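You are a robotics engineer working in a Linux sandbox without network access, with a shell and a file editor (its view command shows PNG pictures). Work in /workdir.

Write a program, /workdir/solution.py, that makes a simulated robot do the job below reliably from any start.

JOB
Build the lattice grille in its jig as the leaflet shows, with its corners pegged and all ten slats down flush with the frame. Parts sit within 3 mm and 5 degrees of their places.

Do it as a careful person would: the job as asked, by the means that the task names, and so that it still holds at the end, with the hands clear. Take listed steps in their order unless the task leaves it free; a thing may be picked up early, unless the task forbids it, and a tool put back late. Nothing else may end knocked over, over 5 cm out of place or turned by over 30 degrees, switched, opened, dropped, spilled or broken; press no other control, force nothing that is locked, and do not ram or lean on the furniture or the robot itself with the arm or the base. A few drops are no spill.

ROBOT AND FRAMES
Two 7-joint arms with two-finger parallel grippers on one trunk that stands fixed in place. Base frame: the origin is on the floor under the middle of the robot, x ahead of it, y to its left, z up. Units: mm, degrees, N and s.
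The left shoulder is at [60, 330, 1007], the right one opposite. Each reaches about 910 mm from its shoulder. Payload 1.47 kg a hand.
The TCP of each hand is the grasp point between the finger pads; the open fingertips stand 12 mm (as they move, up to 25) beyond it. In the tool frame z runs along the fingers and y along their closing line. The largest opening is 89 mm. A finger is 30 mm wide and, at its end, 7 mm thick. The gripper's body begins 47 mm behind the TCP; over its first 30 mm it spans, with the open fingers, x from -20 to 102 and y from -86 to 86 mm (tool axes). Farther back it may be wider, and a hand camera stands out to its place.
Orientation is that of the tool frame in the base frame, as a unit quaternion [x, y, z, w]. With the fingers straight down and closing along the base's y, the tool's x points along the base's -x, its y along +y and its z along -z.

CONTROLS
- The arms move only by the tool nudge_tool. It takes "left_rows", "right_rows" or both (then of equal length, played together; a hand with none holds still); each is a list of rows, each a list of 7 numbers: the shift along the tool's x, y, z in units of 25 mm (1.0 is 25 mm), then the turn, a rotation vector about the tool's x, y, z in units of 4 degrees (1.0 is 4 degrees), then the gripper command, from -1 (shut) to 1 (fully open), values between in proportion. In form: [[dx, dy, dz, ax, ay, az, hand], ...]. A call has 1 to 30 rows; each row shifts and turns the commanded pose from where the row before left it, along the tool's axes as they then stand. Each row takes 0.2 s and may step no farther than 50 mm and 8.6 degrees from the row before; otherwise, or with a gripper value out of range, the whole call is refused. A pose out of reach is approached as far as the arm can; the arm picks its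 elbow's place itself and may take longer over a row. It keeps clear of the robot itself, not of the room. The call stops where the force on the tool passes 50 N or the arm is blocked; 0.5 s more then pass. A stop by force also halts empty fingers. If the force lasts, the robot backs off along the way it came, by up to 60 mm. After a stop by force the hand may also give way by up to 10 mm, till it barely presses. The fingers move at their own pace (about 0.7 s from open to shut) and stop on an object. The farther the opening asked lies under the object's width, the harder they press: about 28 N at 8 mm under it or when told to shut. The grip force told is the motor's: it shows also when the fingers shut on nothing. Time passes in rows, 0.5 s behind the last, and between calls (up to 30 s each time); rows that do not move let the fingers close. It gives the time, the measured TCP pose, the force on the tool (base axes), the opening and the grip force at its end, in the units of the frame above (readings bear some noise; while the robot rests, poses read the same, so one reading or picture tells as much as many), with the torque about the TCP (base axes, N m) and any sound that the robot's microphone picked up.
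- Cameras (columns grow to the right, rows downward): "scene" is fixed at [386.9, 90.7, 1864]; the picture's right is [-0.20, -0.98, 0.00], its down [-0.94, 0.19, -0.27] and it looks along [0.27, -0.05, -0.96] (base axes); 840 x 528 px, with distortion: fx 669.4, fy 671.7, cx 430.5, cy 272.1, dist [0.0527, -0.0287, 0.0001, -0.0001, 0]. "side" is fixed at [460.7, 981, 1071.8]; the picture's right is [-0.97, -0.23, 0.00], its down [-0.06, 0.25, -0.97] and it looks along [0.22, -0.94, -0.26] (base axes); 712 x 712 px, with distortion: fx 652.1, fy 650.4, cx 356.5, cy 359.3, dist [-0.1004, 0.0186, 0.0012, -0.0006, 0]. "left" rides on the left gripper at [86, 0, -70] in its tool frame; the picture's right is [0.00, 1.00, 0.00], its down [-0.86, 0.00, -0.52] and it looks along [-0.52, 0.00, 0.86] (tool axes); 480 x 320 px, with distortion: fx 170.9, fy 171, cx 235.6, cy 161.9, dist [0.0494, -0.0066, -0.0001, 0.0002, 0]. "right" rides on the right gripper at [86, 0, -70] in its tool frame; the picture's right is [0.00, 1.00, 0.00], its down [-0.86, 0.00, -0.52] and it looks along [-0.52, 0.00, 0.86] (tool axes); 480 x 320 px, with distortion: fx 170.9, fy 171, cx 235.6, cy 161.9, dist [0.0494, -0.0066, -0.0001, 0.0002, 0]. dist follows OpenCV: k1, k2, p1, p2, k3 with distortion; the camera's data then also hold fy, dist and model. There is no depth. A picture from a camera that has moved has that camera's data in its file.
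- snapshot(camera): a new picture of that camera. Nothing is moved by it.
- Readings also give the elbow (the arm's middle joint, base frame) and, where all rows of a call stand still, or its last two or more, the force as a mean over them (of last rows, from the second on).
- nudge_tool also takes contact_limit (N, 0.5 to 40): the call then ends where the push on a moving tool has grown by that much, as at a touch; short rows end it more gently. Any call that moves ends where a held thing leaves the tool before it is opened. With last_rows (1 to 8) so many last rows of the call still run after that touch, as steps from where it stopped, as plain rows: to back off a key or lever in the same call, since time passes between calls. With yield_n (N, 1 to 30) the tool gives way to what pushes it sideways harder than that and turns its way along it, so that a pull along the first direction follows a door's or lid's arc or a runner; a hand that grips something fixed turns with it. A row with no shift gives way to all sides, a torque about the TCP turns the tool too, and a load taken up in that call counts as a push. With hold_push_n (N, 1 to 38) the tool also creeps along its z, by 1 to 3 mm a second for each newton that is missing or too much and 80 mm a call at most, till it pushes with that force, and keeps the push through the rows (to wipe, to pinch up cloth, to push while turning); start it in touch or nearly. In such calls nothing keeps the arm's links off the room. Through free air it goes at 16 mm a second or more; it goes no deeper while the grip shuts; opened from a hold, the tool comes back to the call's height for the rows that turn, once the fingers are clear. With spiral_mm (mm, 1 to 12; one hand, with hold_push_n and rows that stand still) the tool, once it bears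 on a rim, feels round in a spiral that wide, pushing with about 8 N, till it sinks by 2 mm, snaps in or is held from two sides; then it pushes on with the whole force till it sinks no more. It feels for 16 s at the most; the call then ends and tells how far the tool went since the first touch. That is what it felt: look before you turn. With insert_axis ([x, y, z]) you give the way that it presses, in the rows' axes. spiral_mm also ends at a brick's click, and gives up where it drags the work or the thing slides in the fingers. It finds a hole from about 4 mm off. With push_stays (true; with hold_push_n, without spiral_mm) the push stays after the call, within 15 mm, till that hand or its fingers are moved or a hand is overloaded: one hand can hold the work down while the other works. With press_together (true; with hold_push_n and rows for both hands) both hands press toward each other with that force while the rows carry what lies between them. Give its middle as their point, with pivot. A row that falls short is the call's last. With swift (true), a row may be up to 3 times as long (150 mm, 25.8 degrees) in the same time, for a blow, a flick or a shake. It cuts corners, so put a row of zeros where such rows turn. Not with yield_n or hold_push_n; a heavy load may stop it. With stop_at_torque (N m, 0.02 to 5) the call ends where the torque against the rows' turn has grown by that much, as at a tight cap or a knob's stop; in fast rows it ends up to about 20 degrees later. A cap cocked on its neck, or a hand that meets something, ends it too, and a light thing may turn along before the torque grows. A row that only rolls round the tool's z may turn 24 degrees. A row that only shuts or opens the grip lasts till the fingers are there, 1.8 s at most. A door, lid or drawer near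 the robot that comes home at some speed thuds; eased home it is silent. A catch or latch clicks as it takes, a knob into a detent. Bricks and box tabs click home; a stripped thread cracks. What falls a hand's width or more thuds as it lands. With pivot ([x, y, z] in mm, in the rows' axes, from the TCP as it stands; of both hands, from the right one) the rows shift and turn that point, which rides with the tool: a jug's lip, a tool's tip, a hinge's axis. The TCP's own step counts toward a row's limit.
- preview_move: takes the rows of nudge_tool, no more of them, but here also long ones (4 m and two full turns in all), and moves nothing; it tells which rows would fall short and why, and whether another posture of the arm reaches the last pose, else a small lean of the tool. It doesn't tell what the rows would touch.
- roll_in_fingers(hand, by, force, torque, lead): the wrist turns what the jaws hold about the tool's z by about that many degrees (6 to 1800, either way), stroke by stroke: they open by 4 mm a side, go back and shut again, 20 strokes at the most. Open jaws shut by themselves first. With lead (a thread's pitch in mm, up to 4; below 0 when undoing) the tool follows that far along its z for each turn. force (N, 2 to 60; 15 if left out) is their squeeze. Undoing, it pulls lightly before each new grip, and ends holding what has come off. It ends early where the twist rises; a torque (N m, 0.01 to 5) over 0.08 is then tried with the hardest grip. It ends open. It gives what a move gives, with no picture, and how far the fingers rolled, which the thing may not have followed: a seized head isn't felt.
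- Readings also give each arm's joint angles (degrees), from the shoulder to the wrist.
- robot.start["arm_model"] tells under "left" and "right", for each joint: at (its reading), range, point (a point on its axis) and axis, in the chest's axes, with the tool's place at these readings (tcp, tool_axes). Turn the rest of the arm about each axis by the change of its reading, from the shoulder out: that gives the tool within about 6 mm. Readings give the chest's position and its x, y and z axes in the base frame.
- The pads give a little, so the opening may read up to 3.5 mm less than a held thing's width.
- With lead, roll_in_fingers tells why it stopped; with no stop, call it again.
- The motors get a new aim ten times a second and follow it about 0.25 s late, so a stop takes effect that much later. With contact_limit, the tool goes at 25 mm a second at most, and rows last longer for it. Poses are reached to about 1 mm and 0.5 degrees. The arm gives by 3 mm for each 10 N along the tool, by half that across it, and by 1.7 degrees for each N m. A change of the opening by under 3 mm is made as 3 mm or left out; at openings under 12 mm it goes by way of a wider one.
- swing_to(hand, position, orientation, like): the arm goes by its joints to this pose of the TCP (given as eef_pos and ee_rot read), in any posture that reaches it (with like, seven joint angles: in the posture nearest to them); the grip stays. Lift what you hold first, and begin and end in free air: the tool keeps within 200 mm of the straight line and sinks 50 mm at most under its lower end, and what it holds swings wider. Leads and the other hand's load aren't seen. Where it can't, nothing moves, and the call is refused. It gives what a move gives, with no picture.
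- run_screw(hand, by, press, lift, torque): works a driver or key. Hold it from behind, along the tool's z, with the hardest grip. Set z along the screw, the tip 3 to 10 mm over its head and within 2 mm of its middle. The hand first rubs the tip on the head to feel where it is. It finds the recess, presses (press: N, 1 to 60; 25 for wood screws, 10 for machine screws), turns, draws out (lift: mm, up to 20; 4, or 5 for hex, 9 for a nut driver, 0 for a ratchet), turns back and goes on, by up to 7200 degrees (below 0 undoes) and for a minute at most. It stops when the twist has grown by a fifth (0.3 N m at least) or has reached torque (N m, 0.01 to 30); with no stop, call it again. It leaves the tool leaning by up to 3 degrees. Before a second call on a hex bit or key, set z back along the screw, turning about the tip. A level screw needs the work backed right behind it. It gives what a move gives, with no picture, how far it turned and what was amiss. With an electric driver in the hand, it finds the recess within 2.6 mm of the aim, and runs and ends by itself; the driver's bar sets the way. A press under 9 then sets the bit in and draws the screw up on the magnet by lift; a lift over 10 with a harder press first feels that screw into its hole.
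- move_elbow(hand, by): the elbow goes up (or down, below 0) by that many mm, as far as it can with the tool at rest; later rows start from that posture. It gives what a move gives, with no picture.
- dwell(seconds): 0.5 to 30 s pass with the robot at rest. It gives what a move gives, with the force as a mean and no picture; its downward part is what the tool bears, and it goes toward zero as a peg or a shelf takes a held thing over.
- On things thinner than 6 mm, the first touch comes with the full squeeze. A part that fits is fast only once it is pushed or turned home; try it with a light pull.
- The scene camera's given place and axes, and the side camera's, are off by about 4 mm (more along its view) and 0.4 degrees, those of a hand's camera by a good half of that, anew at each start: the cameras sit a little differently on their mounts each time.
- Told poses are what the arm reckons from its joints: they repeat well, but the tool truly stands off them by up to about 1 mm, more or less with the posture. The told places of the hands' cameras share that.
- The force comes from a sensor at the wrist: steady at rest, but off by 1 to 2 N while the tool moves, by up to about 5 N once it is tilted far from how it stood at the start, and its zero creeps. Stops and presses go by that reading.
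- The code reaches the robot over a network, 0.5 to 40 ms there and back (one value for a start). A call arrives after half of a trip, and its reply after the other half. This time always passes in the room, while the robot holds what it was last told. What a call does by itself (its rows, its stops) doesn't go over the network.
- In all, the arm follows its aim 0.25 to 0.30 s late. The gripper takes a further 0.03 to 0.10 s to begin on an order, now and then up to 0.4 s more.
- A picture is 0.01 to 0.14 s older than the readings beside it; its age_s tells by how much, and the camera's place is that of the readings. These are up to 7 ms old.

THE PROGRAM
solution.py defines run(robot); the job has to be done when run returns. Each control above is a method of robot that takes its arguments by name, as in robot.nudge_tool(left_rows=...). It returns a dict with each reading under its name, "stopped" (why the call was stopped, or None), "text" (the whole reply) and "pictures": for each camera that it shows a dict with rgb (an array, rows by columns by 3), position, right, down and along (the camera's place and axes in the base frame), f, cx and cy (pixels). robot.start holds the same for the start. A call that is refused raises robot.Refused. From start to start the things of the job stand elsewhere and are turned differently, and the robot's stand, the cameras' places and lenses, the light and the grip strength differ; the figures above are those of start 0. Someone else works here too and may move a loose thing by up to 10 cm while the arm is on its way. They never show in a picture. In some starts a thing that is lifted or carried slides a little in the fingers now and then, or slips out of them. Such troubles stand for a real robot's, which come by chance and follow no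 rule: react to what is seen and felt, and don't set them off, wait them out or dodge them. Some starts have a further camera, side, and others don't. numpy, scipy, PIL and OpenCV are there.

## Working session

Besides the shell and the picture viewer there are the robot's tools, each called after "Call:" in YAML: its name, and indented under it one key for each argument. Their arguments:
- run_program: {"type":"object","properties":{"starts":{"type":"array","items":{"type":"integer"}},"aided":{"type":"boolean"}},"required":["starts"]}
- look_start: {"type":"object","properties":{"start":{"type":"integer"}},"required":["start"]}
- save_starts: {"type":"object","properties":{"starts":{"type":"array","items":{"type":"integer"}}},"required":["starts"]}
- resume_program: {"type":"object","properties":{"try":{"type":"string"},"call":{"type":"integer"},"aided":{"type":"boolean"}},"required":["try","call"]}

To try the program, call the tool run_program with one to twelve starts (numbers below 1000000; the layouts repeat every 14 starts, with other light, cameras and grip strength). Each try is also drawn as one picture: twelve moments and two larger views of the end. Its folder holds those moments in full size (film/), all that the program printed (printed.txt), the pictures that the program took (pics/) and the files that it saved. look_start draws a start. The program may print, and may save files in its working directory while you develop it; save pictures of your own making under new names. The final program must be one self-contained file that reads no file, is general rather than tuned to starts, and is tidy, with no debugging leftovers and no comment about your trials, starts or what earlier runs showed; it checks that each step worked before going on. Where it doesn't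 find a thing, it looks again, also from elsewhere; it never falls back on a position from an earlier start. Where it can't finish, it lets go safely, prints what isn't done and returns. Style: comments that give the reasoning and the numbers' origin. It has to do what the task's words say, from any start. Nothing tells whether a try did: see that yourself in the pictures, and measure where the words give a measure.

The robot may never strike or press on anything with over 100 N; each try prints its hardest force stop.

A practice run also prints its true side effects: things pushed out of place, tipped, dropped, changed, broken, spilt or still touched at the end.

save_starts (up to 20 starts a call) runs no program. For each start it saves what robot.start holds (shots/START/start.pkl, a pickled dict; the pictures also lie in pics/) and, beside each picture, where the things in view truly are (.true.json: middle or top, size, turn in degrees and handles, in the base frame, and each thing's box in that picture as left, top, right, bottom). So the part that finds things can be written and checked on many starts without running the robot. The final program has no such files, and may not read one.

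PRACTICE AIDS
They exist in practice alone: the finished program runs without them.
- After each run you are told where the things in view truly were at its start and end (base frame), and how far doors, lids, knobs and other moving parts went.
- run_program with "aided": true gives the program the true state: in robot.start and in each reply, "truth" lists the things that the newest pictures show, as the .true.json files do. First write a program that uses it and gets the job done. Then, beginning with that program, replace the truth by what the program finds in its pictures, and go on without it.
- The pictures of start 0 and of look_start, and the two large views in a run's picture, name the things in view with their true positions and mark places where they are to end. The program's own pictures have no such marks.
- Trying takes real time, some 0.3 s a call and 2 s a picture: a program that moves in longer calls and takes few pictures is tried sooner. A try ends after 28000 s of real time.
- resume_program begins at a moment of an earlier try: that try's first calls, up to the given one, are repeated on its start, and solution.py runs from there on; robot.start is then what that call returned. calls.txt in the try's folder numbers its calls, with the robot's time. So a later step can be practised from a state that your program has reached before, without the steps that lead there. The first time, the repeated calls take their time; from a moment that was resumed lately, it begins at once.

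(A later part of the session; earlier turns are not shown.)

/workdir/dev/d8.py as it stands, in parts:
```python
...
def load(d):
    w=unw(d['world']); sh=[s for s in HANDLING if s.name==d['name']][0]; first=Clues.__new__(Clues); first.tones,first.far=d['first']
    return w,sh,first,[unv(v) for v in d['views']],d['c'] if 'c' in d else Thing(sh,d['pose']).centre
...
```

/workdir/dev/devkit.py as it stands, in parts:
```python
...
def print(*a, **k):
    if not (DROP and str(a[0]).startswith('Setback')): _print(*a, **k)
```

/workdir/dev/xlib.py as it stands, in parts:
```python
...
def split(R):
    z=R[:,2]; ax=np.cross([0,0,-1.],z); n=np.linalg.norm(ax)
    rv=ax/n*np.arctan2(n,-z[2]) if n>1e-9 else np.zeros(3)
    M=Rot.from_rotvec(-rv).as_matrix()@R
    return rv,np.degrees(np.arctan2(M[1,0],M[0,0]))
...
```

```bash
cd /workdir/dev; cat src/60_plan.py; cat z.sh n.sh; cat build.py
```

```text
# ---------------------------------------------------------------------------
# Where each part goes and how to hold it on the way
# ---------------------------------------------------------------------------

# slack: how much wider than the part the fingers open; bite: how far they
# reach under its top; rim: the height over its seat at which it threads in;
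# tilt: the most it may lean sideways there and still drop home.
Handling = collections.namedtuple("Handling", "slack bite rim tilt")
HANDLING = {RAIL: Handling(14, 18, STOP_HEIGHT, 18),
            STILE: Handling(14, 18, LAP, 18),
            PEG: Handling(13, 10.5, SHANK, 0),
            MAPLE_SLAT: Handling(11, 13, SLAT_HEIGHT, 9),
            WALNUT_SLAT: Handling(11, 12, SLAT_HEIGHT, 9)}
BARS = RAIL, STILE

# The leaflet's steps 2 to 6, as poses in the jig. The far rail comes first
# because it changes grip on the board, which then is still empty.
FLUSH = BOARD + BAR_HEIGHT
SEATS = ([(RAIL, step(s * RAIL_X, 0, BOARD, rz=90 * s)) for s in (1, -1)]
         + [(STILE, step(0, s * STILE_Y, BOARD, rz=90 + 90 * s)) for s in (1, -1)]
         + [(PEG, step(a * RAIL_X, b * STILE_Y, FLUSH - SHANK)) for a, b in grid((1, -1), (-1, 1))]
         + [(MAPLE_SLAT, step(0, y, FLUSH - SLAT_HEIGHT)) for y in row(6, -PITCH)]
         + [(WALNUT_SLAT, step(x, 0, FLUSH - SLAT_HEIGHT, rz=90)) for x in row(4, PITCH)])
# Places on the jig's board that both arms reach, for a bar to change grip or hand.
STOPOVERS = [step(x, y, BOARD, rz=turn) for x, y, turn in grid([-36], (-12, 12), (-90, 90))]
# Costs rank the ways to do a thing: a degree of tilt in the seat costs 2.
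STOPOVER_COST, OTHER_SEAT_COST, HANDOVER_COST = 6, 50, 80
MAKESHIFT = 3         # quarter turns, for a grip that only serves to lay a part down elsewhere
PUSH_GAP = 3          # mm between finger and part before a push


def grasp_pose(width, turn, pitch, roll):
    """The tool with its lowest point level with a face, and its hold over the face's origin.

    Pitch leans it in the pads' plane, roll across that.
    """
    pose, tip = step(rz=turn) @ step(rx=roll) @ step(ry=-pitch) @ DOWN, finger_length(0)
    # The pads' corners are rounded by 4 mm; a pitched pad holds near its lower one.
    lowest = apply(pose, grid(row(2, 23), row(2, width), [tip - 4]))[:, 2].min() - 4
    x, y, _ = apply(pose, (-9 * np.clip(pitch / 25, -1, 1), 0, tip - 7))
    # Rolled, it goes deeper, so that the higher pad gets a hold too.
    return step(-x, -y, -lowest - abs(roll) / 6) @ pose


def sides(shape):
    """The sides by which a part can be taken.

    For each: its quarter turns from the top, its pose, the width between the
    pads, the places along it and the hand's angles (turn, pitch, roll).
    """
    _, *section = shape.size
    if shape is PEG:
        all_round = grid(shape.turns, range(0, 41, 5), [0])
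        yield 0, step(z=section[1]), section[0], [0], all_round
        yield 2, step(rx=180), SHANK_WIDTH, [0], all_round
        # A lying peg is taken so far down the shank that its head is free for the other hand.
        flank = step(ry=90) @ step(z=SHANK_WIDTH / 2)
        for lean in range(-5, 31, 5):
            yield (1, flank, SHANK_WIDTH, [-2 - min(abs(lean), 25) / 4],
                   [(0, lean, 0)] + [(180, -lean, 0)] * (lean <= 20))
        # Failing that, by the head or end to end.
        for width, offset, turns in (section[0], -30, (0, 180)), (section[1], -18, (90, 270)):
            yield MAKESHIFT, flank, width, [offset], grid(turns, range(0, 46, 5), row(5, 7))
        return
    for side in range(4):
        width, height = np.roll(section, side)
        rolls = row(13 if shape in BARS else 5 if side % 2 else 1, 3)
        between_notches = row(7 if side and shape is WALNUT_SLAT else 5, PITCH)
        yield (min(side, 4 - side), step(z=section[1] / 2, rx=90 * side) @ step(z=height / 2),
               width, between_notches, grid((0, 180), range(0, 46, 5), rolls))


@functools.cache
def grasps(shape):
    """A table of the ways to take a part, all in the part's frame.

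    The far half of the bench is beyond an upright hand, so the hand has to
    lean. Pitch does no harm. Roll tips the part into line with the pads, which
    a slat in its rack isn't free to do: pose is the tool before that, hold after.
    """
    handling, table = HANDLING[shape], []
    for quarters, face, width, offsets, angles in sides(shape):
        # The right way up, it is best held in the middle; else that is left to the other hand.
        best_offset = 55 if quarters else 0
        for turn, pitch, roll in angles:
            pose, hold = grasp_pose(width, turn, pitch, roll), grasp_pose(width, turn, pitch, 0)
            for offset, bite in grid(offsets, (1, 0.75, 0.52)):
                aside = (abs(offset) - best_offset) / shape.size[0] * (shape is not PEG)
                cost = abs(roll) / 2 + abs(pitch - 10) / 10 + (9 * aside) ** 2 + 30 * (1 - bite)
                grip, depth = face @ step(offset), handling.bite * bite
                table.append((grip @ step(z=-depth) @ pose, grip @ step(z=-depth) @ hold,
                              grip @ step(z=-depth / 2, rz=turn), width, width + handling.slack,
                              depth, quarters, cost))
    return np.rec.array(table, [(name, float, (4, 4)) for name in ("pose", "hold", "pivot")] + [
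        (name, float) for name in ("width", "opening", "depth", "quarters", "cost")])


@functools.cache
def tilts(shape):
    """Sideways leans, least first, with which a part still starts in its seat: (angle, step)."""
    most = HANDLING[shape].tilt
    pivot = step(z=shape.size[1] / 12)    # so that the overhanging flank takes up any error
    return [(abs(angle), pivot @ step(rx=angle) @ inv(pivot))
            for angle in sorted(range(-most, most + 1), key=abs)]


def least_tilt(arm, place, spare=0.0):
    """The least of the tilts with which the arm can put its load in this place, or None."""
    return next((tilt for _, tilt in tilts(arm.load.shape)
                 if arm.can_work(place @ tilt @ arm.hold, spare)), None)


def offsets(part, seat):
    """How far the two ends of the part are from where the seat would have them."""
    return part.ends() - Thing(part.shape, seat).ends()


def is_among(place, seats):
    return any(norm((place - seat)[:3, 3]) < 1 for seat in seats)


def prospects(arm, shape, holds, quarters, places):
    """For each hold, the cost of getting on from it, and the number of the best place.

    places lists (pose, cost). The number is -1 where the other hand has to take
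    over; each handover can right a part by a quarter turn.
    """
    holds, which = np.unique(holds.round(6), axis=0, return_inverse=True)
    costs = np.full((len(places), len(holds)), np.inf)
    for number, (place, cost) in enumerate(places):
        for angle, tilt in reversed(tilts(shape)):
            costs[number, arm.can_work(place @ tilt @ holds)] = cost + 2 * angle
    costs = costs[:, which.ravel()]
    direct = (quarters == 0) & np.isfinite(costs.min(0))
    return (np.where(direct, costs.min(0), HANDOVER_COST * np.maximum(quarters, 1)),
            np.where(direct, costs.argmin(0), -1))


Pick = collections.namedtuple("Pick", "cost part arm grasp")


def best_pick(arms, part, places, others, tried=()):
    """The best way to pick the part up for one of the places, or None.

    It shuns the tool poses in tried, from which things have gone wrong.
    """
    table, options = grasps(part.shape), []
    table = table[(part.pose @ table.pivot)[:, 2, 2] > 0.64]     # sides within 50 degrees of up
    # A quick test of the fingertips weeds out most grasps for which there is no room.
    near = [other for other in others if part.touches([other], 90)]
    for other, (x, side) in itertools.product(near, grid(row(3, 12), (-1, 1))):
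        tips = np.c_[np.full(len(table), x), side * (table.opening / 2 + 3),
                     finger_length(table.opening)]
        tips = apply(inv(other.pose) @ part.pose @ table.pose, tips[:, None])[:, 0]
        table = table[~other.shape.contains(tips, -0.5)]
    for arm in arms:
        some = table[arm.can_work(part.pose @ table.pose)]
        if len(some):
            costs = some.cost + prospects(arm, part.shape, some.hold, some.quarters, places)[0]
            costs += 30 * (1 - (part.pose @ some.pivot)[:, 2, 2])
            # Far across, the shoulder comes near the posture in which it flips.
            costs += max(0, -arm.side * part.centre[1] - 100) / 5
            for pose in tried:
                away = apply(part.pose @ some.pose, HULL) - apply(pose, HULL)
                costs += 15 * (norm(away, axis=2).max(1) < 25)
            options += [Pick(costs[i], part, arm, some[i]) for i in costs.argsort()[:300]]
    # The fingers need a millimetre to spare on each side; in a tight spot they open less.
    for less, option in itertools.product((0, 6), sorted(options, key=lambda option: option.cost)):
        grasp = option.grasp.copy()
        grasp.opening -= less
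        hand = Thing(gripper_shape(grasp.opening + 3, 0), part.pose @ grasp.pose)
        if not hand.touches(near, -0.3):
            return option._replace(grasp=grasp)
    return None


def fingertip_poses(arm, point, way):
    """Poses with the shut fingers' lowest edge at point and square to way, least lean first."""
    poses = np.array([arm.leaning(point, lean, heading(way) + turn - arm.bearing(point))
                      for lean, turn in grid(range(0, 50, 2), (90, -90, 0, 180))])
    for pose, tips in zip(poses, apply(poses, grid(row(2, 24), row(2, 14), [finger_length(0)]))):
        pose[:3, 3] += point - tips[tips[:, 2] < tips[:, 2].min() + 2].mean(0)
    return poses


Push = collections.namedtuple("Push", "arm start end shift")


def pushes(arm, part, way, others):
    """The pushes in this direction for which part and hand have room."""
    lengths = np.array((20, 40, 70, 110) if part.shape is PEG else (15, 25, 35, 50))
    # It starts a little up and ahead, clear of what it rests on or leans against.
    started = Thing(part.shape, step(*4 * way) @ raised(part.pose, 3))
    free = started.free_run(way, lengths[-1] - 4, others) + 4
    if free < lengths[0]:
        return
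    # Push at its middle or, lengthwise, at its end. Hooking a bar by its top saves reach.
    point = part.centre - np.trunc(1.1 * way @ part.axis) * part.axis * part.length / 2
    back = ((part.corners() - point) @ way).min()
    point += back * way
    point[2] += BAR_HEIGHT / 2 - 5 if part.shape in BARS else -2
    poses, hand = fingertip_poses(arm, point, way), gripper_shape(0, 0)
    outline = apply(poses, hand.edges(None)[0])
    low = outline[..., 2] < part.corners()[:, 2].max()
    poses[:, :3, 3] -= np.outer((low * ((outline - point) @ way)).max(1), way)
    # Fingers that don't quite get behind the part land on its top and draw it along from there.
    for gap in np.arange(PUSH_GAP, back - 12, -3):
        starts = step(*-gap * way) @ poses
        for start in starts[arm.can_reach(raised(starts, 10))][:8]:
            room = Thing(hand, start).free_run(way, free + PUSH_GAP, others) - PUSH_GAP
            for length in lengths[lengths <= room]:
                # At the limit of its reach, the hand has to change its lean on the way.
                ends = step(*(length + max(gap, 0)) * way) @ starts
                turns = tilt_of(inv(start) @ ends) + 90 * (ends[:, :, 0] @ start[:, 0] < 0.8)
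                turns[~arm.can_reach(ends)] = np.inf
                if turns.min() < 20:
                    yield Push(arm, start, ends[turns.argmin()], length * way)
            if room >= lengths[0]:
                return


def best_push(arms, part, places, others):
    """The shortest push that lets the part be picked up, else the one that brings it nearest."""
    def distance(push):
        return min(norm(part.centre + push.shift - arm.shoulder) for arm in arms)

    near = [other for other in others if part.touches([other], 200)]
    ways = [(part.frame @ step(rz=turn))[:3, 0]
            for turn in range(0, 360, 15 if part.shape is PEG else 90)]
    options = [push for way in ways
               for arm in sorted(arms, key=lambda arm: norm(part.centre - arm.shoulder))
               for push in pushes(arm, part, way, near)
               if way[0] > 0 or (part.centre + push.shift)[0] > BENCH_FRONT + 30]
    for push in sorted(options, key=lambda push: norm(push.shift).round()):
        # The part may lag behind the fingers.
        results = [Thing(part.shape, step(*share * push.shift) @ part.pose) for share in (1, 0.7)]
        if all(best_pick(arms, result, places, others) for result in results):
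            return push
    return min(options, key=distance, default=None)


def best_meeting(giver, taker, places, spot):
    """How to hand a load over, near spot: the giver's pose and the taker's grasp, or None."""
    shape = giver.load.shape
    table = grasps(shape)
    table = table[(table.pose == table.hold).all((1, 2)) & (table.depth == HANDLING[shape].bite)
                  & (table.quarters < max(giver.grasp.quarters, 1))
                  & (table.pivot[:, :3, 2] @ giver.grasp.pivot[:3, 2] > -0.5)]
    costs = table.cost + prospects(taker, shape, table.hold, table.quarters, places)[0]
    gives = np.array([giver.leaning(spot, lean, twist, sideways) for lean, twist, sideways
                      in grid(row(9, 15), row(21, 15), row(9, 15))])
    gives[:, :3, 3] += spot - apply(gives @ inv(giver.hold), shape.bounds).mean(1)
    gives = np.concatenate([step(x, 0, z) @ gives for x, z in grid((0, -60), (0, 40))])
    parts = gives @ inv(giver.hold)
    lowest = apply(parts, grid(*shape.bounds.T))[..., 2].min(1)
    held = Thing(gripper_shape(giver.grasp.opening, 0), giver.hold)
    for grasp in table[costs.argsort()]:
        hands = [Thing(gripper_shape(grasp.opening, 0), stepped(grasp.pose, grasp.pivot, (0, 0, z)))
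                 for z in (0, 25, 50)]
        if held.touches(hands, 5):
            continue
        takes, nears = parts @ grasp.pose, parts @ hands[-1].pose
        # In degrees or mm, the least room that anything has: joints, arms, bench and
        # the way in, which has to come from the taker's own side.
        heights = [lowest] + [apply(tools, HULL)[..., 2].min(1) for tools in (gives, takes)]
        room = np.min([giver.reserve(gives), taker.reserve(takes), taker.reserve(nears),
                       giver.clearance(gives, taker, takes, BALLS[:2]) - 20,
                       np.min(heights, axis=0) - giver.floor + 10,
                       tilt_of(gives) - 110, tilt_of(takes) - 110,
                       100 * taker.side * (parts @ grasp.pivot)[:, 1, 2] + 20], axis=0)
        if room.max() > 8:
            return gives[room.argmax()], grasp
    return None
#!/bin/bash
# a run in one paragraph
/workdir/dev/n.sh $1 | python3 -c "
import sys,re
out=[]; last=0
for l in sys.stdin:
    m=re.match(r'\[(\d+)\] ?(.*)',l)
    if not m: out.append(l.strip()); continue
    n,t=m.groups(); w=t.split()
    if t.startswith('=='):
        if int(w[-1])!=last: last=int(w[-1]); out.append('|%d'%last)
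    elif t.startswith('pick'):
        if w[2]!='q0': out.append('pick:'+w[1][0]+w[2])
    elif t.startswith('TEST'): out.append('DROP')
    elif 'held thing left' in t: out.append('SLIP')
    elif t.startswith('TROUBLE'):
        if 'slipped' not in t: out.append('[%s]%s;'%(n,t[11:]))
    elif t.startswith('locate'):
        c=re.search(r'\[(.*?)\]',t).group(1).split(); out.append('loc%s(%s t%s)'%('' if 'True' in t else 'FAIL',','.join('%.0f'%float(x) for x in c),re.search(r'tilt (\d+)',t).group(1)))
    elif t.startswith(('hand','push','press','SHORT','THUD')): out.append(w[0]+('[%s]'%n if w[0] in ('SHORT','press') else ''))
    elif t.startswith('STOP') and 'touch' not in t: out.append('[%s]%s'%(n,t[:90]))
    elif t.startswith(('GAVE','review','Trace','cpu')): out.append('[%s]%s'%(n,t[:70]))
print(' '.join(out))"
#!/bin/bash
# print the notes of a run, compactly
d=$(ls -d /workdir/runs/${1:-}* | tail -1); sed -E 's/ +/ /g; s/\[ /[/g; s/ \]/]/g; s/([ [\/-])0\./\1./g' $d/notes.txt
"""build.py [experiment.py] [NAME=value] | final"""
import glob,sys,re
src=''.join(open(f).read() for f in sorted(glob.glob('/workdir/dev/src/[1-9]*.py')))
if sys.argv[1:]==['final']:
    src=''.join(l for l in src.splitlines(True) if '#DEV' not in l).replace('  #FINAL','').rstrip()+'\n'
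else:
    src=''.join(l for l in src.splitlines(True) if '#FINAL' not in l)
    src+=open('/workdir/dev/devkit.py').read()
    for f in sys.argv[1:]: src+=f+'\n' if '=' in f else open(f).read()
    src+='''
_run = run
def run(robot):
    spy = Spy(robot)
    try: _run(spy)
    except Exception:
        import traceback; note(traceback.format_exc(limit=-3))
    finally: spy.save(); note('cpu %.0f' % _tm.process_time(), 'time', spy.last['time'])
'''
compile(src,'s','exec'); open('/workdir/solution.py','w').write(src); print(len(src.splitlines()),'lines')
```

```bash
cd /workdir/dev; ./n.sh 028_start49 | cut -c1-190 | sed -n 1,48p
```

```text
[2] swung left [-40.2, 7.8, -2.4, 119.0, .5, 53.1, -.5] [.76 -.39 -.4 -.15 .07 .06]
[23] STOP row 9 ( touch
[43] STOP row 12 touch
[44] jig [734.59 20.2 740.07 . -. .05] [array([.3 , -.82, .75, .17, .04, -.]), array([-1.22, -.67, -2.88, .1 , -.14, -.04])] [748.77 748.97] [.96 .96]
[47] survey #1 257/.98/.08
[47] == checkpoint 47 built 0
[47] pick left q0 s0 t1 p5 r-0 d18 40.8
[51] sight rail [.83 -.57 -.54 . . -.03] #2 267/1.00/.15 [.97 .93] 
[54] sight rail [-.76 -.06 -.19 . . .] #3 235/.97/.18 [.97 .82] 
[56] gap 24.0 [.2 .2 .4]
[59] STOP row 18 touch
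[61] == checkpoint 61 built 0
[61] pick left q0 s2 t-1 p25 r-0 d18 34.3
[64] sight rail [1.03 -.35 -.01 . . -.01] #4 237/1.00/.13 [.97 .9] 
[67] sight rail [.23 -.06 -.09 . . .] #5 210/.97/.20 [.94 .89] 
[69] gap 24.0 [.1 .5 .8]
[70] seat rail left tilt 14.0
[75] held [.14 -.23 .59 -1.49 .19 .14] #6 108/.99/.22 #7 66/.70/.15 [.84 .8]
[80] held [.02 -.11 -.45 .83 -.36 .07] #8 117/.98/.28 #9 144/.88/.17 [.91 .86]
[80] above [.64 -.34 12.57 -12.91 .1 .13]
[82] STOP row 5 ( touch
[85] held [.17 .09 .2 .54 .5 .06] #10 118/.97/.29 #11 143/.94/.10 [.94 .86]
[85] dipped [.64 -.08 7.92 -12.81 -.4 .12] [.6 .1 -.4]
[89] held [-.13 .21 .22 .36 -.02 .] #12 114/.94/.28 #13 152/.89/.09 [.91 .82]
[89] above [1.24 1.68 13.6 -12.55 . .16]
[92] STOP row 5 ( touch
[95] held [-.02 -.14 -.23 -.06 .39 -.14] #14 116/.97/.31 #15 143/.93/.12 [.93 .86]
[95] dipped [1.76 .46 9.54 -12.74 -.45 .21] [2.9 .2 1.]
[100] held [.36 .13 -.08 .29 .01 .2] #16 122/1.00/.30 #17 151/.93/.13 [.94 .9]
[100] above [1.05 1.08 10.44 -12.79 -.39 .23]
[103] STOP row 4 ( touch
[106] held [-.32 -.25 .5 -.02 .27 -.04] #18 122/1.00/.33 #19 144/.94/.13 [.95 .9]
[106] dipped [1.64 .58 9.96 -12.83 -.56 .38] [3. .7 1.]
[111] held [.19 -.08 -.38 .1 -.12 -.04] #20 117/.99/.33 #21 152/.94/.11 [.94 .9]
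[111] above [1.81 1.53 10.93 -12.78 -.49 .32]
[114] STOP row 4 ( touch
[117] held [-.19 .43 .15 .07 .1 .09] #22 116/.99/.30 #23 149/.93/.11 [.94 .89]
[117] dipped [1. 1.74 11.1 -12.71 -.41 .23] [5.9 -.4 -.1]
[122] held [.25 -.05 -.09 -.01 -.11 -.06] #24 117/1.00/.32 #25 152/.90/.12 [.93 .88]
[122] above [.94 2.59 11.78 -12.5 -.3 .29]
[125] STOP row 4 ( touch
[128] held [-.34 .02 -.11 .06 .13 .01] #26 117/1.00/.33 #27 154/.91/.15 [.94 .87]
[128] dipped [1.5 3.38 12.01 -12.3 -.14 .37] [1. -.5 1.]
[133] held [-.13 -.08 -.13 .06 -.01 -.01] #28 115/.98/.33 #29 155/.92/.14 [.94 .87]
[133] above [1.62 3.31 11.97 -12.37 -.13 .36]
[136] STOP row 4 ( touch
[139] held [.36 -.01 .46 -.15 -.18 -.09] #30 116/.97/.28 #31 154/.91/.11 [.94 .84]
[139] dipped [1.81 4.66 12.11 -12.23 -.01 .17] [. .6 1.]
```

```bash
cd /workdir/dev; ./n.sh 028_start40 | cut -c1-200 | tail -28; for r in /workdir/runs/02[678]_*; do grep -h " seat rail\| seat stile" $r/notes.txt | awk '{printf "%s/%s/%s ", $3, substr($4,1,1), $6}'; echo; done
```

```text
[663] held [.52 .28 2.49 -.02 -1.77 -.5] #182 65/.74/.39 #183 162/.59/.16 [.61 .61]
[663] above [-1.75 .75 29.13 -5.88 1.77 -.53]
[668] held [.28 -.12 -1.16 -.01 -1.06 .02] #184 64/.67/.46 #185 165/.50/.47 [.51 .64]
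[668] dipped [-.47 -.26 20.43 -6.42 1.28 -.22] [2.9 -.4 2.3]
[672] held [-.48 .27 .6 -.02 1.03 -.09] #186 57/.77/.35 #187 172/.58/.17 [.59 .67]
[672] above [1.1 -.61 27.63 -5.76 -.73 .13]
[677] differ walnut slat [.62 .57] [.49 -.4 -.85 -.01 -.83 -.07] [.46 -.27 -3.22 .05 .5 -.1]
[677] held [.49 -.4 -.85 -.01 -.83 -.07] #188 59/.69/.37 #189 165/.57/.44 [.56 .69]
[677] dipped [-.42 -.19 19.41 -6.38 .89 -.24] [3.1 -.4 2.7]
[682] placed [.61 .67 -.95 . -.04 .26] #190 160/.62/.17 #191 127/.81/.38 [.61 .22] [.79 .12] 
[682] way round walnut slat [134. 103.]
[690] placed [1.11 .48 1.09 -.02 .67 -.01] #192 22/1.00/.18 #193 158/1.00/.07 [.79 .38] [.97 .75] 
[690] way round rail [195. 172. 171. 102.]
[690] press right [2.7 -.52] 12
[705] placed [1.36 .25 1. .07 .49 .09] #194 161/.95/.12 #195 163/.99/.15 #196 142/.98/.15 [.95 .29] [.97 .73] [.94 .55] 
[705] way round rail [455. 425. 423. 224.]
[705] press right [2.16 -.17] 25
[710] SHORT right [-1.23 -3.17 -6.68 .22 .17 .] [38.8, 80.4, -51.5, 37.7, 60.4, 48.6, 95.7]
[712] SHORT right [1.72 4.07 6.55 -.4 -.05 .13] [38.9, 78.1, -51.6, 38.3, 59.3, 50.7, 95.9]
[722] placed [1.49 .2 .94 .07 .36 .17] #197 161/.97/.13 #198 162/.99/.15 #199 143/.98/.12 [.97 .29] [.97 .73] [.94 .55] 
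[722] way round rail [461. 445. 447. 228.]
[722] press right [1.79 .09] 38
[727] SHORT right [-2.79 -6.21 -9.33 .75 .33 -.34] [36.2, 83.4, -52.2, 30.1, 59.1, 50.1, 99.5]
[729] SHORT right [3.45 5.81 10.11 -.66 -.3 .13] [36.1, 81.4, -51.9, 30.7, 58.4, 51.8, 99.3]
[739] placed [1.56 .12 .86 .06 .31 .1] #200 160/.96/.12 #201 162/.98/.14 #202 139/.98/.13 [.96 .36] [.97 .69] [.94 .55] 
[739] way round rail [452. 437. 439. 227.]
[739] GAVE UP the rail doesn't go down in its seat
[741] cpu 131 time 1205.5
rail/l/14.0 rail/l/0.0 stile/l/0.0 stile/r/0.0 
rail/l/14.0 rail/l/0.0 stile/r/0.0 stile/l/0.0 
rail/l/14.0 rail/l/0.0 stile/r/0.0 stile/r/0.0 
rail/l/16.0 rail/l/0.0 stile/r/0.0 stile/r/0.0 
rail/l/14.0 rail/l/0.0 stile/l/0.0 stile/r/0.0 
rail/l/14.0 rail/l/0.0 stile/r/0.0 stile/r/0.0 
rail/l/14.0 rail/l/0.0 stile/l/0.0 stile/r/0.0 
rail/l/14.0 rail/l/0.0 stile/r/0.0 stile/l/0.0 stile/l/0.0 
rail/l/14.0 rail/l/0.0 stile/r/0.0 stile/r/0.0 
rail/l/14.0 rail/l/0.0 stile/r/0.0 stile/l/0.0 
rail/l/14.0 rail/l/0.0 rail/r/0.0 stile/r/0.0 stile/r/0.0 
rail/l/14.0 rail/l/0.0 stile/r/0.0 stile/r/0.0 
rail/l/14.0 rail/l/0.0 stile/l/0.0 stile/l/0.0 
rail/l/14.0 rail/l/0.0 stile/r/0.0 stile/r/0.0 
rail/l/14.0 rail/l/0.0 stile/r/0.0 stile/r/0.0 
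rail/l/14.0 rail/l/0.0 stile/l/0.0 stile/r/0.0 
rail/l/14.0 rail/l/0.0 stile/r/0.0 stile/l/0.0 
rail/l/14.0 rail/l/0.0 stile/r/0.0 stile/r/0.0 
rail/l/14.0 rail/l/0.0 stile/r/0.0 stile/r/0.0 
rail/l/14.0 rail/l/0.0 stile/r/0.0 stile/r/0.0 
rail/l/14.0 rail/l/0.0 stile/r/0.0 stile/l/0.0 
rail/l/14.0 rail/l/0.0 stile/l/0.0 stile/r/0.0 
rail/l/14.0 rail/l/0.0 rail/l/0.0 stile/r/0.0 stile/l/0.0 
rail/l/14.0 rail/l/14.0 rail/l/0.0 stile/r/0.0 stile/r/0.0 
```

```bash
cd /workdir/dev; cat off.py | head -40; python - <<'E'
import pickle,numpy as np
L=pickle.load(open('/workdir/runs/028_start49/log.pkl','rb'))
print(type(L),len(L),type(L[80]), L[80].keys() if isinstance(L[80],dict) else [type(x) for x in L[80]])
E
```

```text
"""offline: a job restored from a checkpoint, and the views of the log"""
from lib import *
import time
exec(open('/workdir/dev/devkit.py').read())
def opened(run,cp,log=True):
    L=pickle.load(open(f'/workdir/runs/{run}/log.pkl','rb')) if log else None
    class R: start=L[0][2] if log else shot(0)[0]
    job=Job(R); restore(job,f'/workdir/runs/{run}/cp{cp}.pkl'); return job,L
def views(job,L,a,b):
    out=[]
    for i in range(b+1):
        n,k,r=L[i]
        if 'left_eef_pos' in r:
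            if i>a-8: [arm.read(r) for arm in job.arms]
        elif i>=a and n=='snapshot':
            class S: snapshot=staticmethod(lambda camera: r)
            job.robot=S; out.append(job.look({'scene':None,'left':job.arms[0],'right':job.arms[1]}[k['camera']]))
    return out
<class 'list'> 863 <class 'tuple'> [<class 'str'>, <class 'dict'>, <class 'dict'>]
```

```bash
cd /workdir/dev; python - <<'E'
import pickle,numpy as np
np.set_printoptions(precision=1,suppress=True,linewidth=200)
L=pickle.load(open('/workdir/runs/028_start49/log.pkl','rb'))
for i in range(70,150):
    n,k,r=L[i]
    if n=='nudge_tool' and 'left_rows' in k:
        rows=np.array(k['left_rows'])
        print(i,len(rows),rows[:,:3].sum(0)*25,k.get('contact_limit'),np.array(r['left_eef_pos']),np.array(r['left_joint angles']),np.array(r['left_wrist_force']),(r['stopped'] or '')[:25])
E
```

```text
70 5 [ 13.5   0.  -29. ] None [698.8  99.5 819.2] [-23.7  64.9  59.3  76.4 -33.   55.5 -61.3] [ 0.1  0.3 -0.3] 
71 4 [  22.2 -113.1  -19.8] None [811.5  87.9 854. ] [ -5.1  75.1  54.9  39.8 -34.5  58.8 -72.8] [ 0.3 -0.1 -0.2] 
76 1 [-16.8   4.4  38.4] 6 [817.3  86.7 813. ] [ -1.1  81.1  53.6  31.8 -33.6  58.8 -75.9] [ 0.2  0.1 -0.1] 
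77 1 [-6.2  3.5 13.2] 5 [818.   87.2 798.2] [ -0.9  82.4  53.2  31.6 -33.6  57.5 -76.4] [0.6 0.4 0.1] 
81 1 [ 0.6 -0.5  0.2] 5 [816.   87.4 797.3] [  4.1  85.7  53.   20.7 -32.5  63.  -78.6] [ 0.5  0.4 -0.5] 
82 5 [-3.3  1.8  7.1] 4 [817.7  87.2 793.2] [  5.2  81.3  32.2  26.2  -9.9  58.2 -82.8] [ 1.9  0.  -0.5] stopped in row 5 (left ha
86 1 [ 2.1 -2.1 -4. ] 5 [816.   87.8 798.9] [  7.5  83.4  28.5  19.7  -5.4  62.2 -83.9] [ 0.3  0.1 -0.3] 
90 1 [ 0.4 -1.9  1.6] 5 [816.2  87.9 799. ] [  7.5  83.4  28.5  19.8  -5.4  62.1 -83.9] [ 0.3  0.1 -0.2] 
92 5 [-3.4  1.6  7.1] 4 [817.2  88.3 795.5] [  6.8  82.4  28.3  22.6  -5.1  60.3 -84. ] [ 1.8 -0.6  1.3] stopped in row 5 (left ha
96 1 [ 2.3 -2.1 -1.4] 5 [816.5  88.  796.4] [  7.4  83.4  28.2  20.3  -5.1  61.5 -83.9] [1.5 0.3 0.7] 
101 1 [ 0.8 -2.7 -0.5] 5 [816.1  88.4 796.9] [  7.4  83.4  28.3  20.   -5.1  61.8 -83.9] [1.3 0.7 1. ] 
103 4 [-3.4  1.6  7.1] 4 [817.1  88.8 795.6] [  6.6  82.   28.3  23.3  -5.   60.  -84. ] [2.3 0.  0.7] stopped in row 4 (left ha
107 1 [ 2.3 -2.2 -1.1] 5 [815.9  88.5 797. ] [  7.8  84.2  28.3  18.5  -5.   62.6 -84. ] [3.1 1.2 1.1] 
112 1 [ 1.8 -2.4  0.4] 5 [816.   88.2 797. ] [  7.1  83.   28.5  21.   -4.8  61.5 -84.2] [4.  0.8 0.7] 
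114 5 [-3.4  1.6  7.1] 4 [815.8  88.  797. ] [  8.1  84.9  28.5  17.2  -4.9  63.  -84.5] [2.3 1.1 1.3] stopped in row 4 (left ha
118 1 [ 1.1 -2.9  0.2] 5 [815.   87.8 797.5] [  7.2  83.1  28.4  20.6  -4.8  61.9 -83.9] [2.9 0.1 1.4] 
123 1 [-0.2 -3.   0.2] 5 [815.   87.8 797.6] [  7.2  83.   28.4  20.7  -4.8  61.9 -83.9] [2.9 0.2 1.7] 
125 5 [-3.4  1.6  7.1] 4 [814.4  87.9 797.7] [  7.2  83.2  28.5  20.3  -4.7  62.2 -83.9] [0.6 0.7 1.7] stopped in row 4 (left ha
129 1 [ 0.6 -4.3  0.9] 5 [814.5  88.4 797.7] [  7.2  83.4  28.5  20.   -4.7  62.5 -84. ] [ 0.9 -0.3  0.9] 
134 1 [ 1.  -2.9  0.7] 5 [814.4  88.4 797.8] [  7.2  83.4  28.5  20.   -4.7  62.5 -84. ] [ 0.8 -0.1  0.7] 
136 5 [-3.4  1.5  7.1] 4 [813.5  88.7 797.5] [  7.9  84.6  28.3  17.3  -4.4  63.8 -84.3] [-0.2  0.6  2. ] stopped in row 4 (left ha
140 1 [ 1.3 -5.3  1.4] 5 [813.4  88.7 797.5] [  8.1  85.   28.3  16.4  -4.4  64.1 -84.3] [-0.1  0.5  0.8] 
145 1 [ 1.7 -6.   1.8] 5 [813.5  88.6 797.5] [  7.9  84.6  28.3  17.4  -4.5  63.7 -84.2] [0.  0.5 0.9] 
147 5 [-1.8 -4.3  8.8] 4 [814.6  88.3 797.3] [  6.7  82.3  28.2  22.3  -4.3  61.3 -84.1] [ 0.4 -0.3  1.1] stopped in row 4 (left ha
```

```bash
cd /workdir/dev; cat > /tmp/el.py <<'E'
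import pickle,numpy as np,glob,re,sys
for d in sorted(glob.glob('/workdir/runs/'+sys.argv[1])):
    L=pickle.load(open(d+'/log.pkl','rb'))
    marks=[]
    b=0
    for l in open(d+'/notes.txt'):
        m=re.match(r'\[(\d+)\] *(.*)',l)
        if not m: continue
        n,t=int(m.group(1)),m.group(2).split()
        if t[0]=='==': b=int(t[-1])
        if t[0] in('pick','seat','push','press','hand'): marks.append((n,'%s%d'%(t[0][:2],b)))
    marks.append((len(L),''))
    out=[]
    for (a,name),(e,_) in zip(marks,marks[1:]):
        el=[r[h+'_joint angles'][3] for n,k,r in L[a:e] if n=='nudge_tool' for h in('left','right') if h+'_rows' in k]
        if el and min(el)<38: out.append('%s:%.0f'%(name,min(el)))
    print(d[-7:],' '.join(out))
    del L
E
timeout 500 python /tmp/el.py '028_*'
```

```text
start40 pi0:36 se0:35 pi2:35 se2:34 pu3:32 pi3:34 se3:36 pi5:38 se8:33 se9:38 se10:37 se11:36 se17:30 pr17:36 pr17:37 pr17:30
start41 pi0:36 se0:16 se11:36 se17:31
start42 se0:24 pi2:33 se2:35 pu3:29 pi3:34 se9:35 se10:38 se11:35 se14:35 se16:33 se17:21
start43 se0:21 pi2:34 se2:35 pu3:38 pi3:33 se3:34 se9:36 se10:37 se11:36 se17:37
start44 se0:28 pi2:32 se2:34 pi3:35 pu3:35 pu3:36 pu3:34 se9:38 se16:35 se17:32
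start45 se0:21 se2:35 pu3:32 pi3:34 se3:34 se9:38 se11:32 se16:34 se17:29
start46 pi0:36 se0:29 se2:36 pu3:38 pu3:28 pi3:33 se9:36 se10:37 se11:36 se14:32 se16:36 se17:34
start47 pi0:37 se0:23 pi2:33 pu3:31 pi3:38 se9:37 se11:36 se14:34 se16:36 se17:36
start48 pi0:33 se0:30 se2:37 pu3:37 pi3:37 se9:35 se10:37 se11:35 se14:37 se17:36
start49 pi0:35 se0:16 se0:25 pi3:35 se3:36 se11:34 se14:32 se17:30
```

```bash
cd /workdir/dev; grep -l "not where it was" /workdir/runs/*/notes.txt; for r in /workdir/runs/02[678]_*; do echo -n "$(basename $r): "; grep -h TROUBLE $r/notes.txt | sed -E 's/.*TROUBLE the //' | cut -c1-32 | sort | uniq -c | tr -s ' ' | tr '\n' ';'; echo; done; cat src/45_stray.py
```

```text
/workdir/runs/010_start0/notes.txt
/workdir/runs/011_start0/notes.txt
/workdir/runs/014_start3/notes.txt
/workdir/runs/020_start2/notes.txt
/workdir/runs/022_start2/notes.txt
/workdir/runs/024_start4/notes.txt
/workdir/runs/024_start5/notes.txt
/workdir/runs/024_start9/notes.txt
/workdir/runs/025_start10/notes.txt
/workdir/runs/025_start11/notes.txt
/workdir/runs/027_start31/notes.txt
/workdir/runs/027_start32/notes.txt
/workdir/runs/027_start33/notes.txt
/workdir/runs/027_start35/notes.txt
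/workdir/runs/027_start38/notes.txt
/workdir/runs/027_start39/notes.txt
/workdir/runs/027_start40/notes.txt
/workdir/runs/028_start46/notes.txt
026_start27: 
026_start28: 
026_start29:  1 peg doesn't go into its seat;
026_start30: 
027_start31:  1 stile is not where it was;
027_start32:  1 stile is not where it was;
027_start33:  1 rail is not where it was;
027_start34:  1 stile has slipped out of the fin;
027_start35:  1 rail is not where it was; 1 walnut slat doesn't go into its ;
027_start36: 
027_start37:  1 rail has slipped out of the fing;
027_start38:  1 rail is not where it was;
027_start39:  1 stile is not where it was;
027_start40:  1 maple slat has slipped out of th; 9 walnut slat doesn't go down in i; 1 walnut slat is not where it was;
028_start40: 
028_start41: 
028_start42: 
028_start43: 
028_start44:  2 stile has slipped out of the fin; 1 walnut slat has slipped out of t;
028_start45: 
028_start46:  1 stile is not where it was;
028_start47: 
028_start48:  1 rail has slipped out of the fing;
028_start49:  1 maple slat has slipped out of th; 1 rail doesn't go into its seat;


# ---------------------------------------------------------------------------
# Finding a part that has fallen or was moved, however it lies
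# ---------------------------------------------------------------------------

# Lights from bright to dim and warm, and how often each falls on an upward
# and on an upright face; counted in pictures of the things at known places.
LIGHTS = np.array([(1.3, 1.32, 1.35), (1, 1, 1), (0.76, 0.75, 0.73), (0.56, 0.53, 0.48),
                   (0.4, 0.35, 0.27), (0.27, 0.22, 0.14)], np.float32)
UPWARD, UPRIGHT = np.array([(15, 55, 20, 6, 3, 1), (0, 1, 5, 25, 40, 29)]) / 100
TONE_SCATTER = np.array([0.1, 0.06, 0.06], np.float32)


def chance(miss):
    """How likely a pixel's tone is off by so much; the tails are longer than a bell's."""
    return (1 + ((miss / TONE_SCATTER) ** 2).sum(-1) / 8) ** -5


class Clues:
    """A view set beside what the known things would show in it."""

    def __init__(self, view, things):
        rgb = cv2.GaussianBlur(view.rgb, (0, 0), 0.8)
        eye, rays = view.pose[:3, 3], view.rays(np.dstack(np.indices(rgb.shape[:2], float)[::-1]))
        far, _, _, self.up, self.colour = (
            a.reshape(rgb.shape[:2]) for a in cast(view.screens + things, eye, rays))
        # The upward faces in the middle of the bench serve as the grey card.
        spots = eye + far[..., None] * rays.reshape(rgb.shape)
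        card = ((abs(spots[..., :2] - [700, 0]) < [180, 500]).all(-1)
                & (self.up > 0.8) & (self.colour != HOLE))
        light = np.median(rgb[card] / COLOURS[self.colour[card]], axis=0) if card.any() else 1
        self.tones = tone(rgb / light)
        self.view, self.far, self.odds = view, far.astype(np.float32), None

    def weigh(self, shape, earlier=None):
        """Rate each pixel from -1 to 1: does it rather show a stray part's top, or its flank?"""
        stray, known = 0, 0
        for light, upward, upright in zip(LIGHTS, UPWARD, UPRIGHT):
            tones = tone(COLOURS * light)
            stray += chance(self.tones - tones[shape.colours[-1]]) * [[[upward]], [[upright]]]
            known += (chance(self.tones - tones[self.colour])
                      * np.where(self.up > 0.5, upward, upright))
        if earlier:
            # Where an earlier picture showed the same thing, it should look
            # just the same, unless a new shadow falls on it.
            change = self.tones - earlier.tones
            same = 4 * chance(2 * change) + known * np.where(change[..., 0] < 0, 1, 0.1)
            known = np.where(abs(self.far - earlier.far) < 3, same, known)
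        odds = 2 * stray / (stray + known + 0.002) - 1      # it may also be neither
        self.odds = np.dstack(odds * (self.colour != HOLE)).astype(np.float32)
        return self

    def doubt(self, part):
        """Let the pixels that spoke for a wrong guess count for less."""
        around = apply(part.pose, grid(*(part.shape.bounds + [[-6], [6]]).T))
        patch = cv2.fillConvexPoly(np.zeros(self.far.shape, np.uint8), cv2.convexHull(
            self.view.project(around).round().astype(np.int32)), 1)
        self.odds -= 0.6 * np.maximum(self.odds, 0) * patch[..., None]

    def rate(self, points, normals):
        """How well faces at these points would suit the picture."""
        pixels, way = self.view.project(points), self.view.pose[:3, 3] - points
        hidden = norm(way, axis=-1) > sample(self.far, pixels, cv2.INTER_NEAREST)[..., 0] + 2
        # Hidden points count a little against a pose, or parts would sink into things.
        top, flank = np.moveaxis(sample(self.odds, pixels), -1, 0)
        up = np.clip(2 * normals[..., 2] - 0.5, 0, 1)
        odds = np.where(hidden, -0.3, flank + up * (top - flank))
        return odds * np.maximum(dot(unit(way), normals), 0) * self.view.shows(pixels)


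@functools.cache
def skin(shape):
    """Points all over a shape, and the normals there."""
    dice, found = np.random.default_rng(0), []
    while len(found) < 200:
        eye = 1000 * unit(dice.normal(size=3))
        ray = unit(dice.uniform(*shape.bounds) - eye)
        far, normal, _, _ = shape.hit(eye, ray[None])
        if far[0] < np.inf:
            found.append((eye + far[0] * ray, normal[0]))
    return np.array(found).swapaxes(0, 1)


def suitability(clues, shape, poses):
    """For each pose, how well the shape suits the pictures there, from about -1 to 1."""
    points, normals = skin(shape)
    points, normals = apply(poses, points), normals @ poses[:, :3, :3].swapaxes(1, 2)
    # On average a body's silhouette has a quarter of its surface.
    return 4 * np.mean([clue.rate(points, normals) for clue in clues], axis=(0, 2))


def breed(clues, shape, poses, spreads):
    """Let a crowd of poses drift to where they suit the pictures: the best one and its score.

    In each round the best twenty are scattered anew, by that round's spread in mm.
    """
    dice, middle = np.random.default_rng(len(clues)), step(*shape.bounds.mean(0))
    levers = np.sqrt(shape.size @ shape.size - shape.size ** 2) / 3.5
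    for spread in spreads:
        scores = suitability(clues, shape, poses)
        best = poses[scores.argsort()[-20:]]
        steps = np.tile(np.eye(4), (300, 1, 1))
        turns, shifts = spread * dice.normal(size=(2, 300, 3)) * dice.uniform(0, 1.5, (2, 300, 3))
        steps[:, :3, :3] = Rotation.from_rotvec(turns / levers).as_matrix()
        steps[:, :3, 3] = shifts * np.sqrt(shape.size / shape.size.min())
        poses = np.concatenate([best, np.resize(best, steps.shape) @ middle @ steps @ inv(middle)])
    return best[-1], scores.max()


def guess(clues, part, within=np.inf):
    """Put the part where the pictures speak most for it, at most so far from its present pose."""
    dice, from_middle = np.random.default_rng(len(clues)), step(*-part.shape.bounds.mean(0))
    # From lying on the bench to standing on the frame.
    ahead, heights = np.arange(BENCH_FRONT, LEAFLET + 50, 4), BENCH_Z + np.array([10, 22, 34, 50])
    spots = grid(ahead, MAP_Y[::2], heights)
    strips, up = spots.reshape(len(ahead), -1, 3), np.array([0, 0, 1])
    weight = np.maximum(sum(clue.rate(strips, up) for clue in clues).ravel(), 1e-3) ** 2
    weight *= np.where(norm((spots - part.centre)[:, :2], axis=1) < within, 1, 1e-12)
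    poses = [step(*spot, rz=dice.uniform(0, 360)) @ step(rx=dice.uniform(0, 360)) @ from_middle
             for spot in dice.choice(spots, 3000, p=weight / weight.sum())]
    part.pose, _ = breed(clues, part.shape, np.array(poses + [part.pose]), np.geomspace(6, 1, 14))


def make_out(clues, part, others):
    """Find which way round and which side up a guessed part lies. False if it isn't there."""
    shape, views, trials = part.shape, [clue.view for clue in clues], []
    middle = step(*shape.bounds.mean(0))
    for flip, roll in grid((0, 180) if shape in BARS else [0],
                           range(0, 360, 180 if shape is PEG else 90)):
        start = part.pose @ middle @ step(rz=flip) @ step(rx=roll) @ inv(middle)
        pose, score = breed(clues, shape, start[None], np.geomspace(2.5, 0.3, 9))
        if shape is PEG:
            # The shadow around a lying peg swallows its edges, so colour has to do.
            # Its x is turned upward, as the table of grasps has it.
            trials.append((score, score > 0.35, pose @ step(rz=heading(pose[2]))))
            continue
        trial = Thing(shape, pose)
        slack = {trial: [3, 3, 3, 10, 2, 2]}
        fit(views, [trial], others, slack, (5, 3))
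        search(views, trial, others,
               np.outer(row(51, 1), [*trial.axis @ trial.frame[:3, :3], 0, 0, 0]))
        fit(views, [trial], others, slack, FAR_AND_NEAR)
        # The long edges fit any way round; it is the ends and notches that tell.
        along, across = agreement(views, trial, others)
        trials.append((score + along + 2 * across, score > 0.1 and along > 0.5 and across > 0.4,
                       trial.pose))
        part.trials = getattr(part, 'trials', []) + [(score, along, across)]  #DEV
    part.trials = np.array(sorted(part.trials, key=sum)[:-3:-1] if shape is not PEG else [t[0] for t in trials]).round(2).tolist()  #DEV
    part.worth = part.__dict__.pop('trials')  #DEV
    _, there, part.pose = max(trials, key=lambda trial: trial[0])
    turned = better_turn(views, part, others)
    if turned is not None:
        part.pose = turned
        fit(views, [part], others, {part: [3, 3, 3, 10, 2, 2]})
    return there and part.centre[0] > BENCH_FRONT - 20      # the floor is as dark as a peg
```

```bash
cd /workdir; python - <<'E'
import json,glob
f=sorted(glob.glob('shots/0/pics/*scene*.true.json'))[0]
t=json.load(open(f))
t=t if isinstance(t,list) else t.get('things',t)
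for x in t: print({k:v for k,v in x.items() if k!='box'} if isinstance(x,dict) else x)
E
cat dev/src/40_survey.py
```

```text
{'name': 'long frame rail', 'centre': [684.0, 205.0, 754.0], 'size': [274.0, 24.0, 28.0], 'yaw': 2.0, 'tilt': 0, 'foot_top_z': [740.0, 768.0]}
{'name': 'short frame stile', 'centre': [800.0, -324.0, 754.0], 'size': [207.0, 24.0, 28.0], 'yaw': -95.0, 'tilt': 0, 'foot_top_z': [740.0, 768.0]}
{'name': 'long frame rail', 'centre': [676.0, 285.0, 754.0], 'size': [274.0, 24.0, 28.0], 'yaw': -14.0, 'tilt': 0, 'foot_top_z': [740.0, 768.0]}
{'name': 'short frame stile', 'centre': [888.0, -194.0, 754.0], 'size': [207.0, 24.0, 28.0], 'yaw': -102.0, 'tilt': 0, 'foot_top_z': [740.0, 768.0]}
{'name': 'maple slat', 'centre': [541.0, -259.0, 758.0], 'size': [174.0, 8.0, 24.0], 'yaw': -86.0, 'tilt': 0, 'foot_top_z': [746.0, 770.0]}
{'name': 'maple slat', 'centre': [579.0, -256.0, 758.0], 'size': [174.0, 8.0, 24.0], 'yaw': -86.0, 'tilt': 0, 'foot_top_z': [746.0, 770.0]}
{'name': 'maple slat', 'centre': [617.0, -254.0, 758.0], 'size': [174.0, 8.0, 24.0], 'yaw': -86.0, 'tilt': 0, 'foot_top_z': [746.0, 770.0]}
{'name': 'maple slat', 'centre': [655.0, -251.0, 758.0], 'size': [174.0, 8.0, 24.0], 'yaw': -86.0, 'tilt': 0, 'foot_top_z': [746.0, 770.0]}
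{'name': 'maple slat', 'centre': [692.0, -248.0, 758.0], 'size': [174.0, 8.0, 24.0], 'yaw': -86.0, 'tilt': 0, 'foot_top_z': [746.0, 770.0]}
{'name': 'maple slat', 'centre': [730.0, -246.0, 758.0], 'size': [174.0, 8.0, 24.0], 'yaw': -86.0, 'tilt': 0, 'foot_top_z': [746.0, 770.0]}
{'name': 'walnut slat', 'centre': [689.0, 482.0, 758.0], 'size': [241.0, 8.0, 24.0], 'yaw': 6.0, 'tilt': 0, 'foot_top_z': [746.0, 770.0]}
{'name': 'walnut slat', 'centre': [694.0, 444.0, 758.0], 'size': [241.0, 8.0, 24.0], 'yaw': 6.0, 'tilt': 0, 'foot_top_z': [746.0, 770.0]}
{'name': 'walnut slat', 'centre': [698.0, 406.0, 758.0], 'size': [241.0, 8.0, 24.0], 'yaw': 6.0, 'tilt': 0, 'foot_top_z': [746.0, 770.0]}
{'name': 'walnut slat', 'centre': [702.0, 369.0, 758.0], 'size': [241.0, 8.0, 24.0], 'yaw': 6.0, 'tilt': 0, 'foot_top_z': [746.0, 770.0]}
{'name': 'corner peg', 'centre': [578.0, 40.0, 761.0], 'size': [15.0, 15.0, 36.0], 'yaw': -93.0, 'tilt': 0, 'foot_top_z': [743.0, 779.0]}
{'name': 'corner peg', 'centre': [576.0, -6.0, 761.0], 'size': [15.0, 15.0, 36.0], 'yaw': -93.0, 'tilt': 0, 'foot_top_z': [743.0, 779.0]}

# ---------------------------------------------------------------------------
# Finding things anywhere on the bench in the scene camera's picture
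# ---------------------------------------------------------------------------

CELL = 2.0            # mm; about a pixel of the scene camera
MAP_X, MAP_Y = np.arange(470, 1080, CELL), np.arange(-600, 700, CELL)   # all the arms can reach
FLAT = np.array([1, 1, 0, 0, 0, 1])    # the steps that a thing lying on the bench can make


def likeness(view, colour, height):
    """A map of the bench from above: how much the level at this height looks like the colour."""
    pixels = view.project(grid(MAP_X, MAP_Y, [height])).reshape(len(MAP_X), len(MAP_Y), 2)
    tones = tone(sample(view.rgb, pixels))
    # The green top fills most of the map and serves as the grey card.
    seen = tones[view.shows(pixels)]
    green = np.median(seen[seen[:, 1] < np.percentile(seen[:, 1], 45)], axis=0)
    miss = tones - green - (tone(COLOURS[colour]) - tone(COLOURS[GREEN]))
    return np.exp(-dot(miss, miss) / (2 * 0.13 ** 2)).astype(np.float32)


def candidates(view, thing, others, count):
    """The best few poses, shifted and turned on the bench, at which the thing's top shows."""
    stance = step(*-thing.pose[:2, 3], 0) @ thing.pose
    stance = step(rz=-heading(stance[:3, 0])) @ stance
    corners = Thing(thing.shape, stance).corners()
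    top, radius = corners[:, 2].max(), norm(corners[:, :2], axis=1).max()
    like = likeness(view, thing.shape.colours[-1], top)
    eye = view.pose[:3, 3]
    for other in others:
        shadow = other.corners()
        if shadow[:, 2].max() > top - 8:
            shadow = eye + (shadow - eye) * (top - eye[2]) / (shadow[:, 2:] - eye[2])
            cells = (shadow[:, 1::-1] - [MAP_Y[0], MAP_X[0]]) / CELL
            cv2.fillConvexPoly(like, cv2.convexHull(cells.round().astype(np.int32)), 0)
    ticks = row(2 * int(radius / CELL) + 13, CELL)
    level = top - (18 if thing.shape is RAIL else 5)    # a rail's low laps look like its top
    face = thing.shape.contains(apply(inv(stance), grid(ticks, ticks, [level])))
    face = face.reshape(len(ticks), -1).astype(np.float32)
    rim = cv2.dilate(face, np.ones((11, 11))) - face
    # The colour should fill the face and stop at its rim. The ends count
    # most, as they alone tell a rail from a stile.
    face, rim = (part * (1 + 6 * (ticks[:, None] / radius) ** 4) for part in (face, rim))
    pattern = (face / face.sum() - rim / rim.sum()).astype(np.float32)
    best, best_yaw = np.full(like.shape, -1.0), np.zeros(like.shape)
    for yaw in range(0, 180, 3):
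        turn = cv2.getRotationMatrix2D((len(ticks) // 2,) * 2, yaw, 1)
        score = cv2.filter2D(like, -1, cv2.warpAffine(pattern, turn, pattern.shape),
                             borderType=cv2.BORDER_CONSTANT)
        best_yaw[score > best], best = yaw, np.maximum(score, best)
    for _ in range(count):
        i, j = np.unravel_index(best.argmax(), best.shape)
        pose = step(MAP_X[i], MAP_Y[j], rz=best_yaw[i, j])
        yield pose @ stance, best[i, j]
        cells = (apply(pose, corners * 1.5)[:, 1::-1] - [MAP_Y[0], MAP_X[0]]) / CELL
        cv2.fillConvexPoly(best, cv2.convexHull(cells.round().astype(np.int32)), -1)


def find(view, thing, others):
    """Look for the thing all over the bench, others left aside. True if it was found."""
    trials, steps = [], grid(row(9, 1.5), row(5, 1.5), [0], [0], [0], row(5, 0.8))
    for pose, score in candidates(view, thing, others, 3):
        for turn in (0,) if 180 in thing.shape.turns else (0, 180):
            trial = Thing(thing.shape, pose @ step(rz=turn))
            search([view], trial, others, steps)
            fit([view], [trial], others, {trial: 3 * FLAT})
            trials.append((score + agreement([view], trial, others).mean(), trial.pose))
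    print('   ', thing.shape.name, np.array([t[0] for t in trials])) if VERBOSE else 0  #DEV
    worth, pose = max(trials, key=lambda trial: trial[0])
    thing.worth = [t[0] for t in trials] #DEV
    if worth > 0.8:
        thing.pose = pose
    return worth > 0.8
VERBOSE = False  #DEV
```

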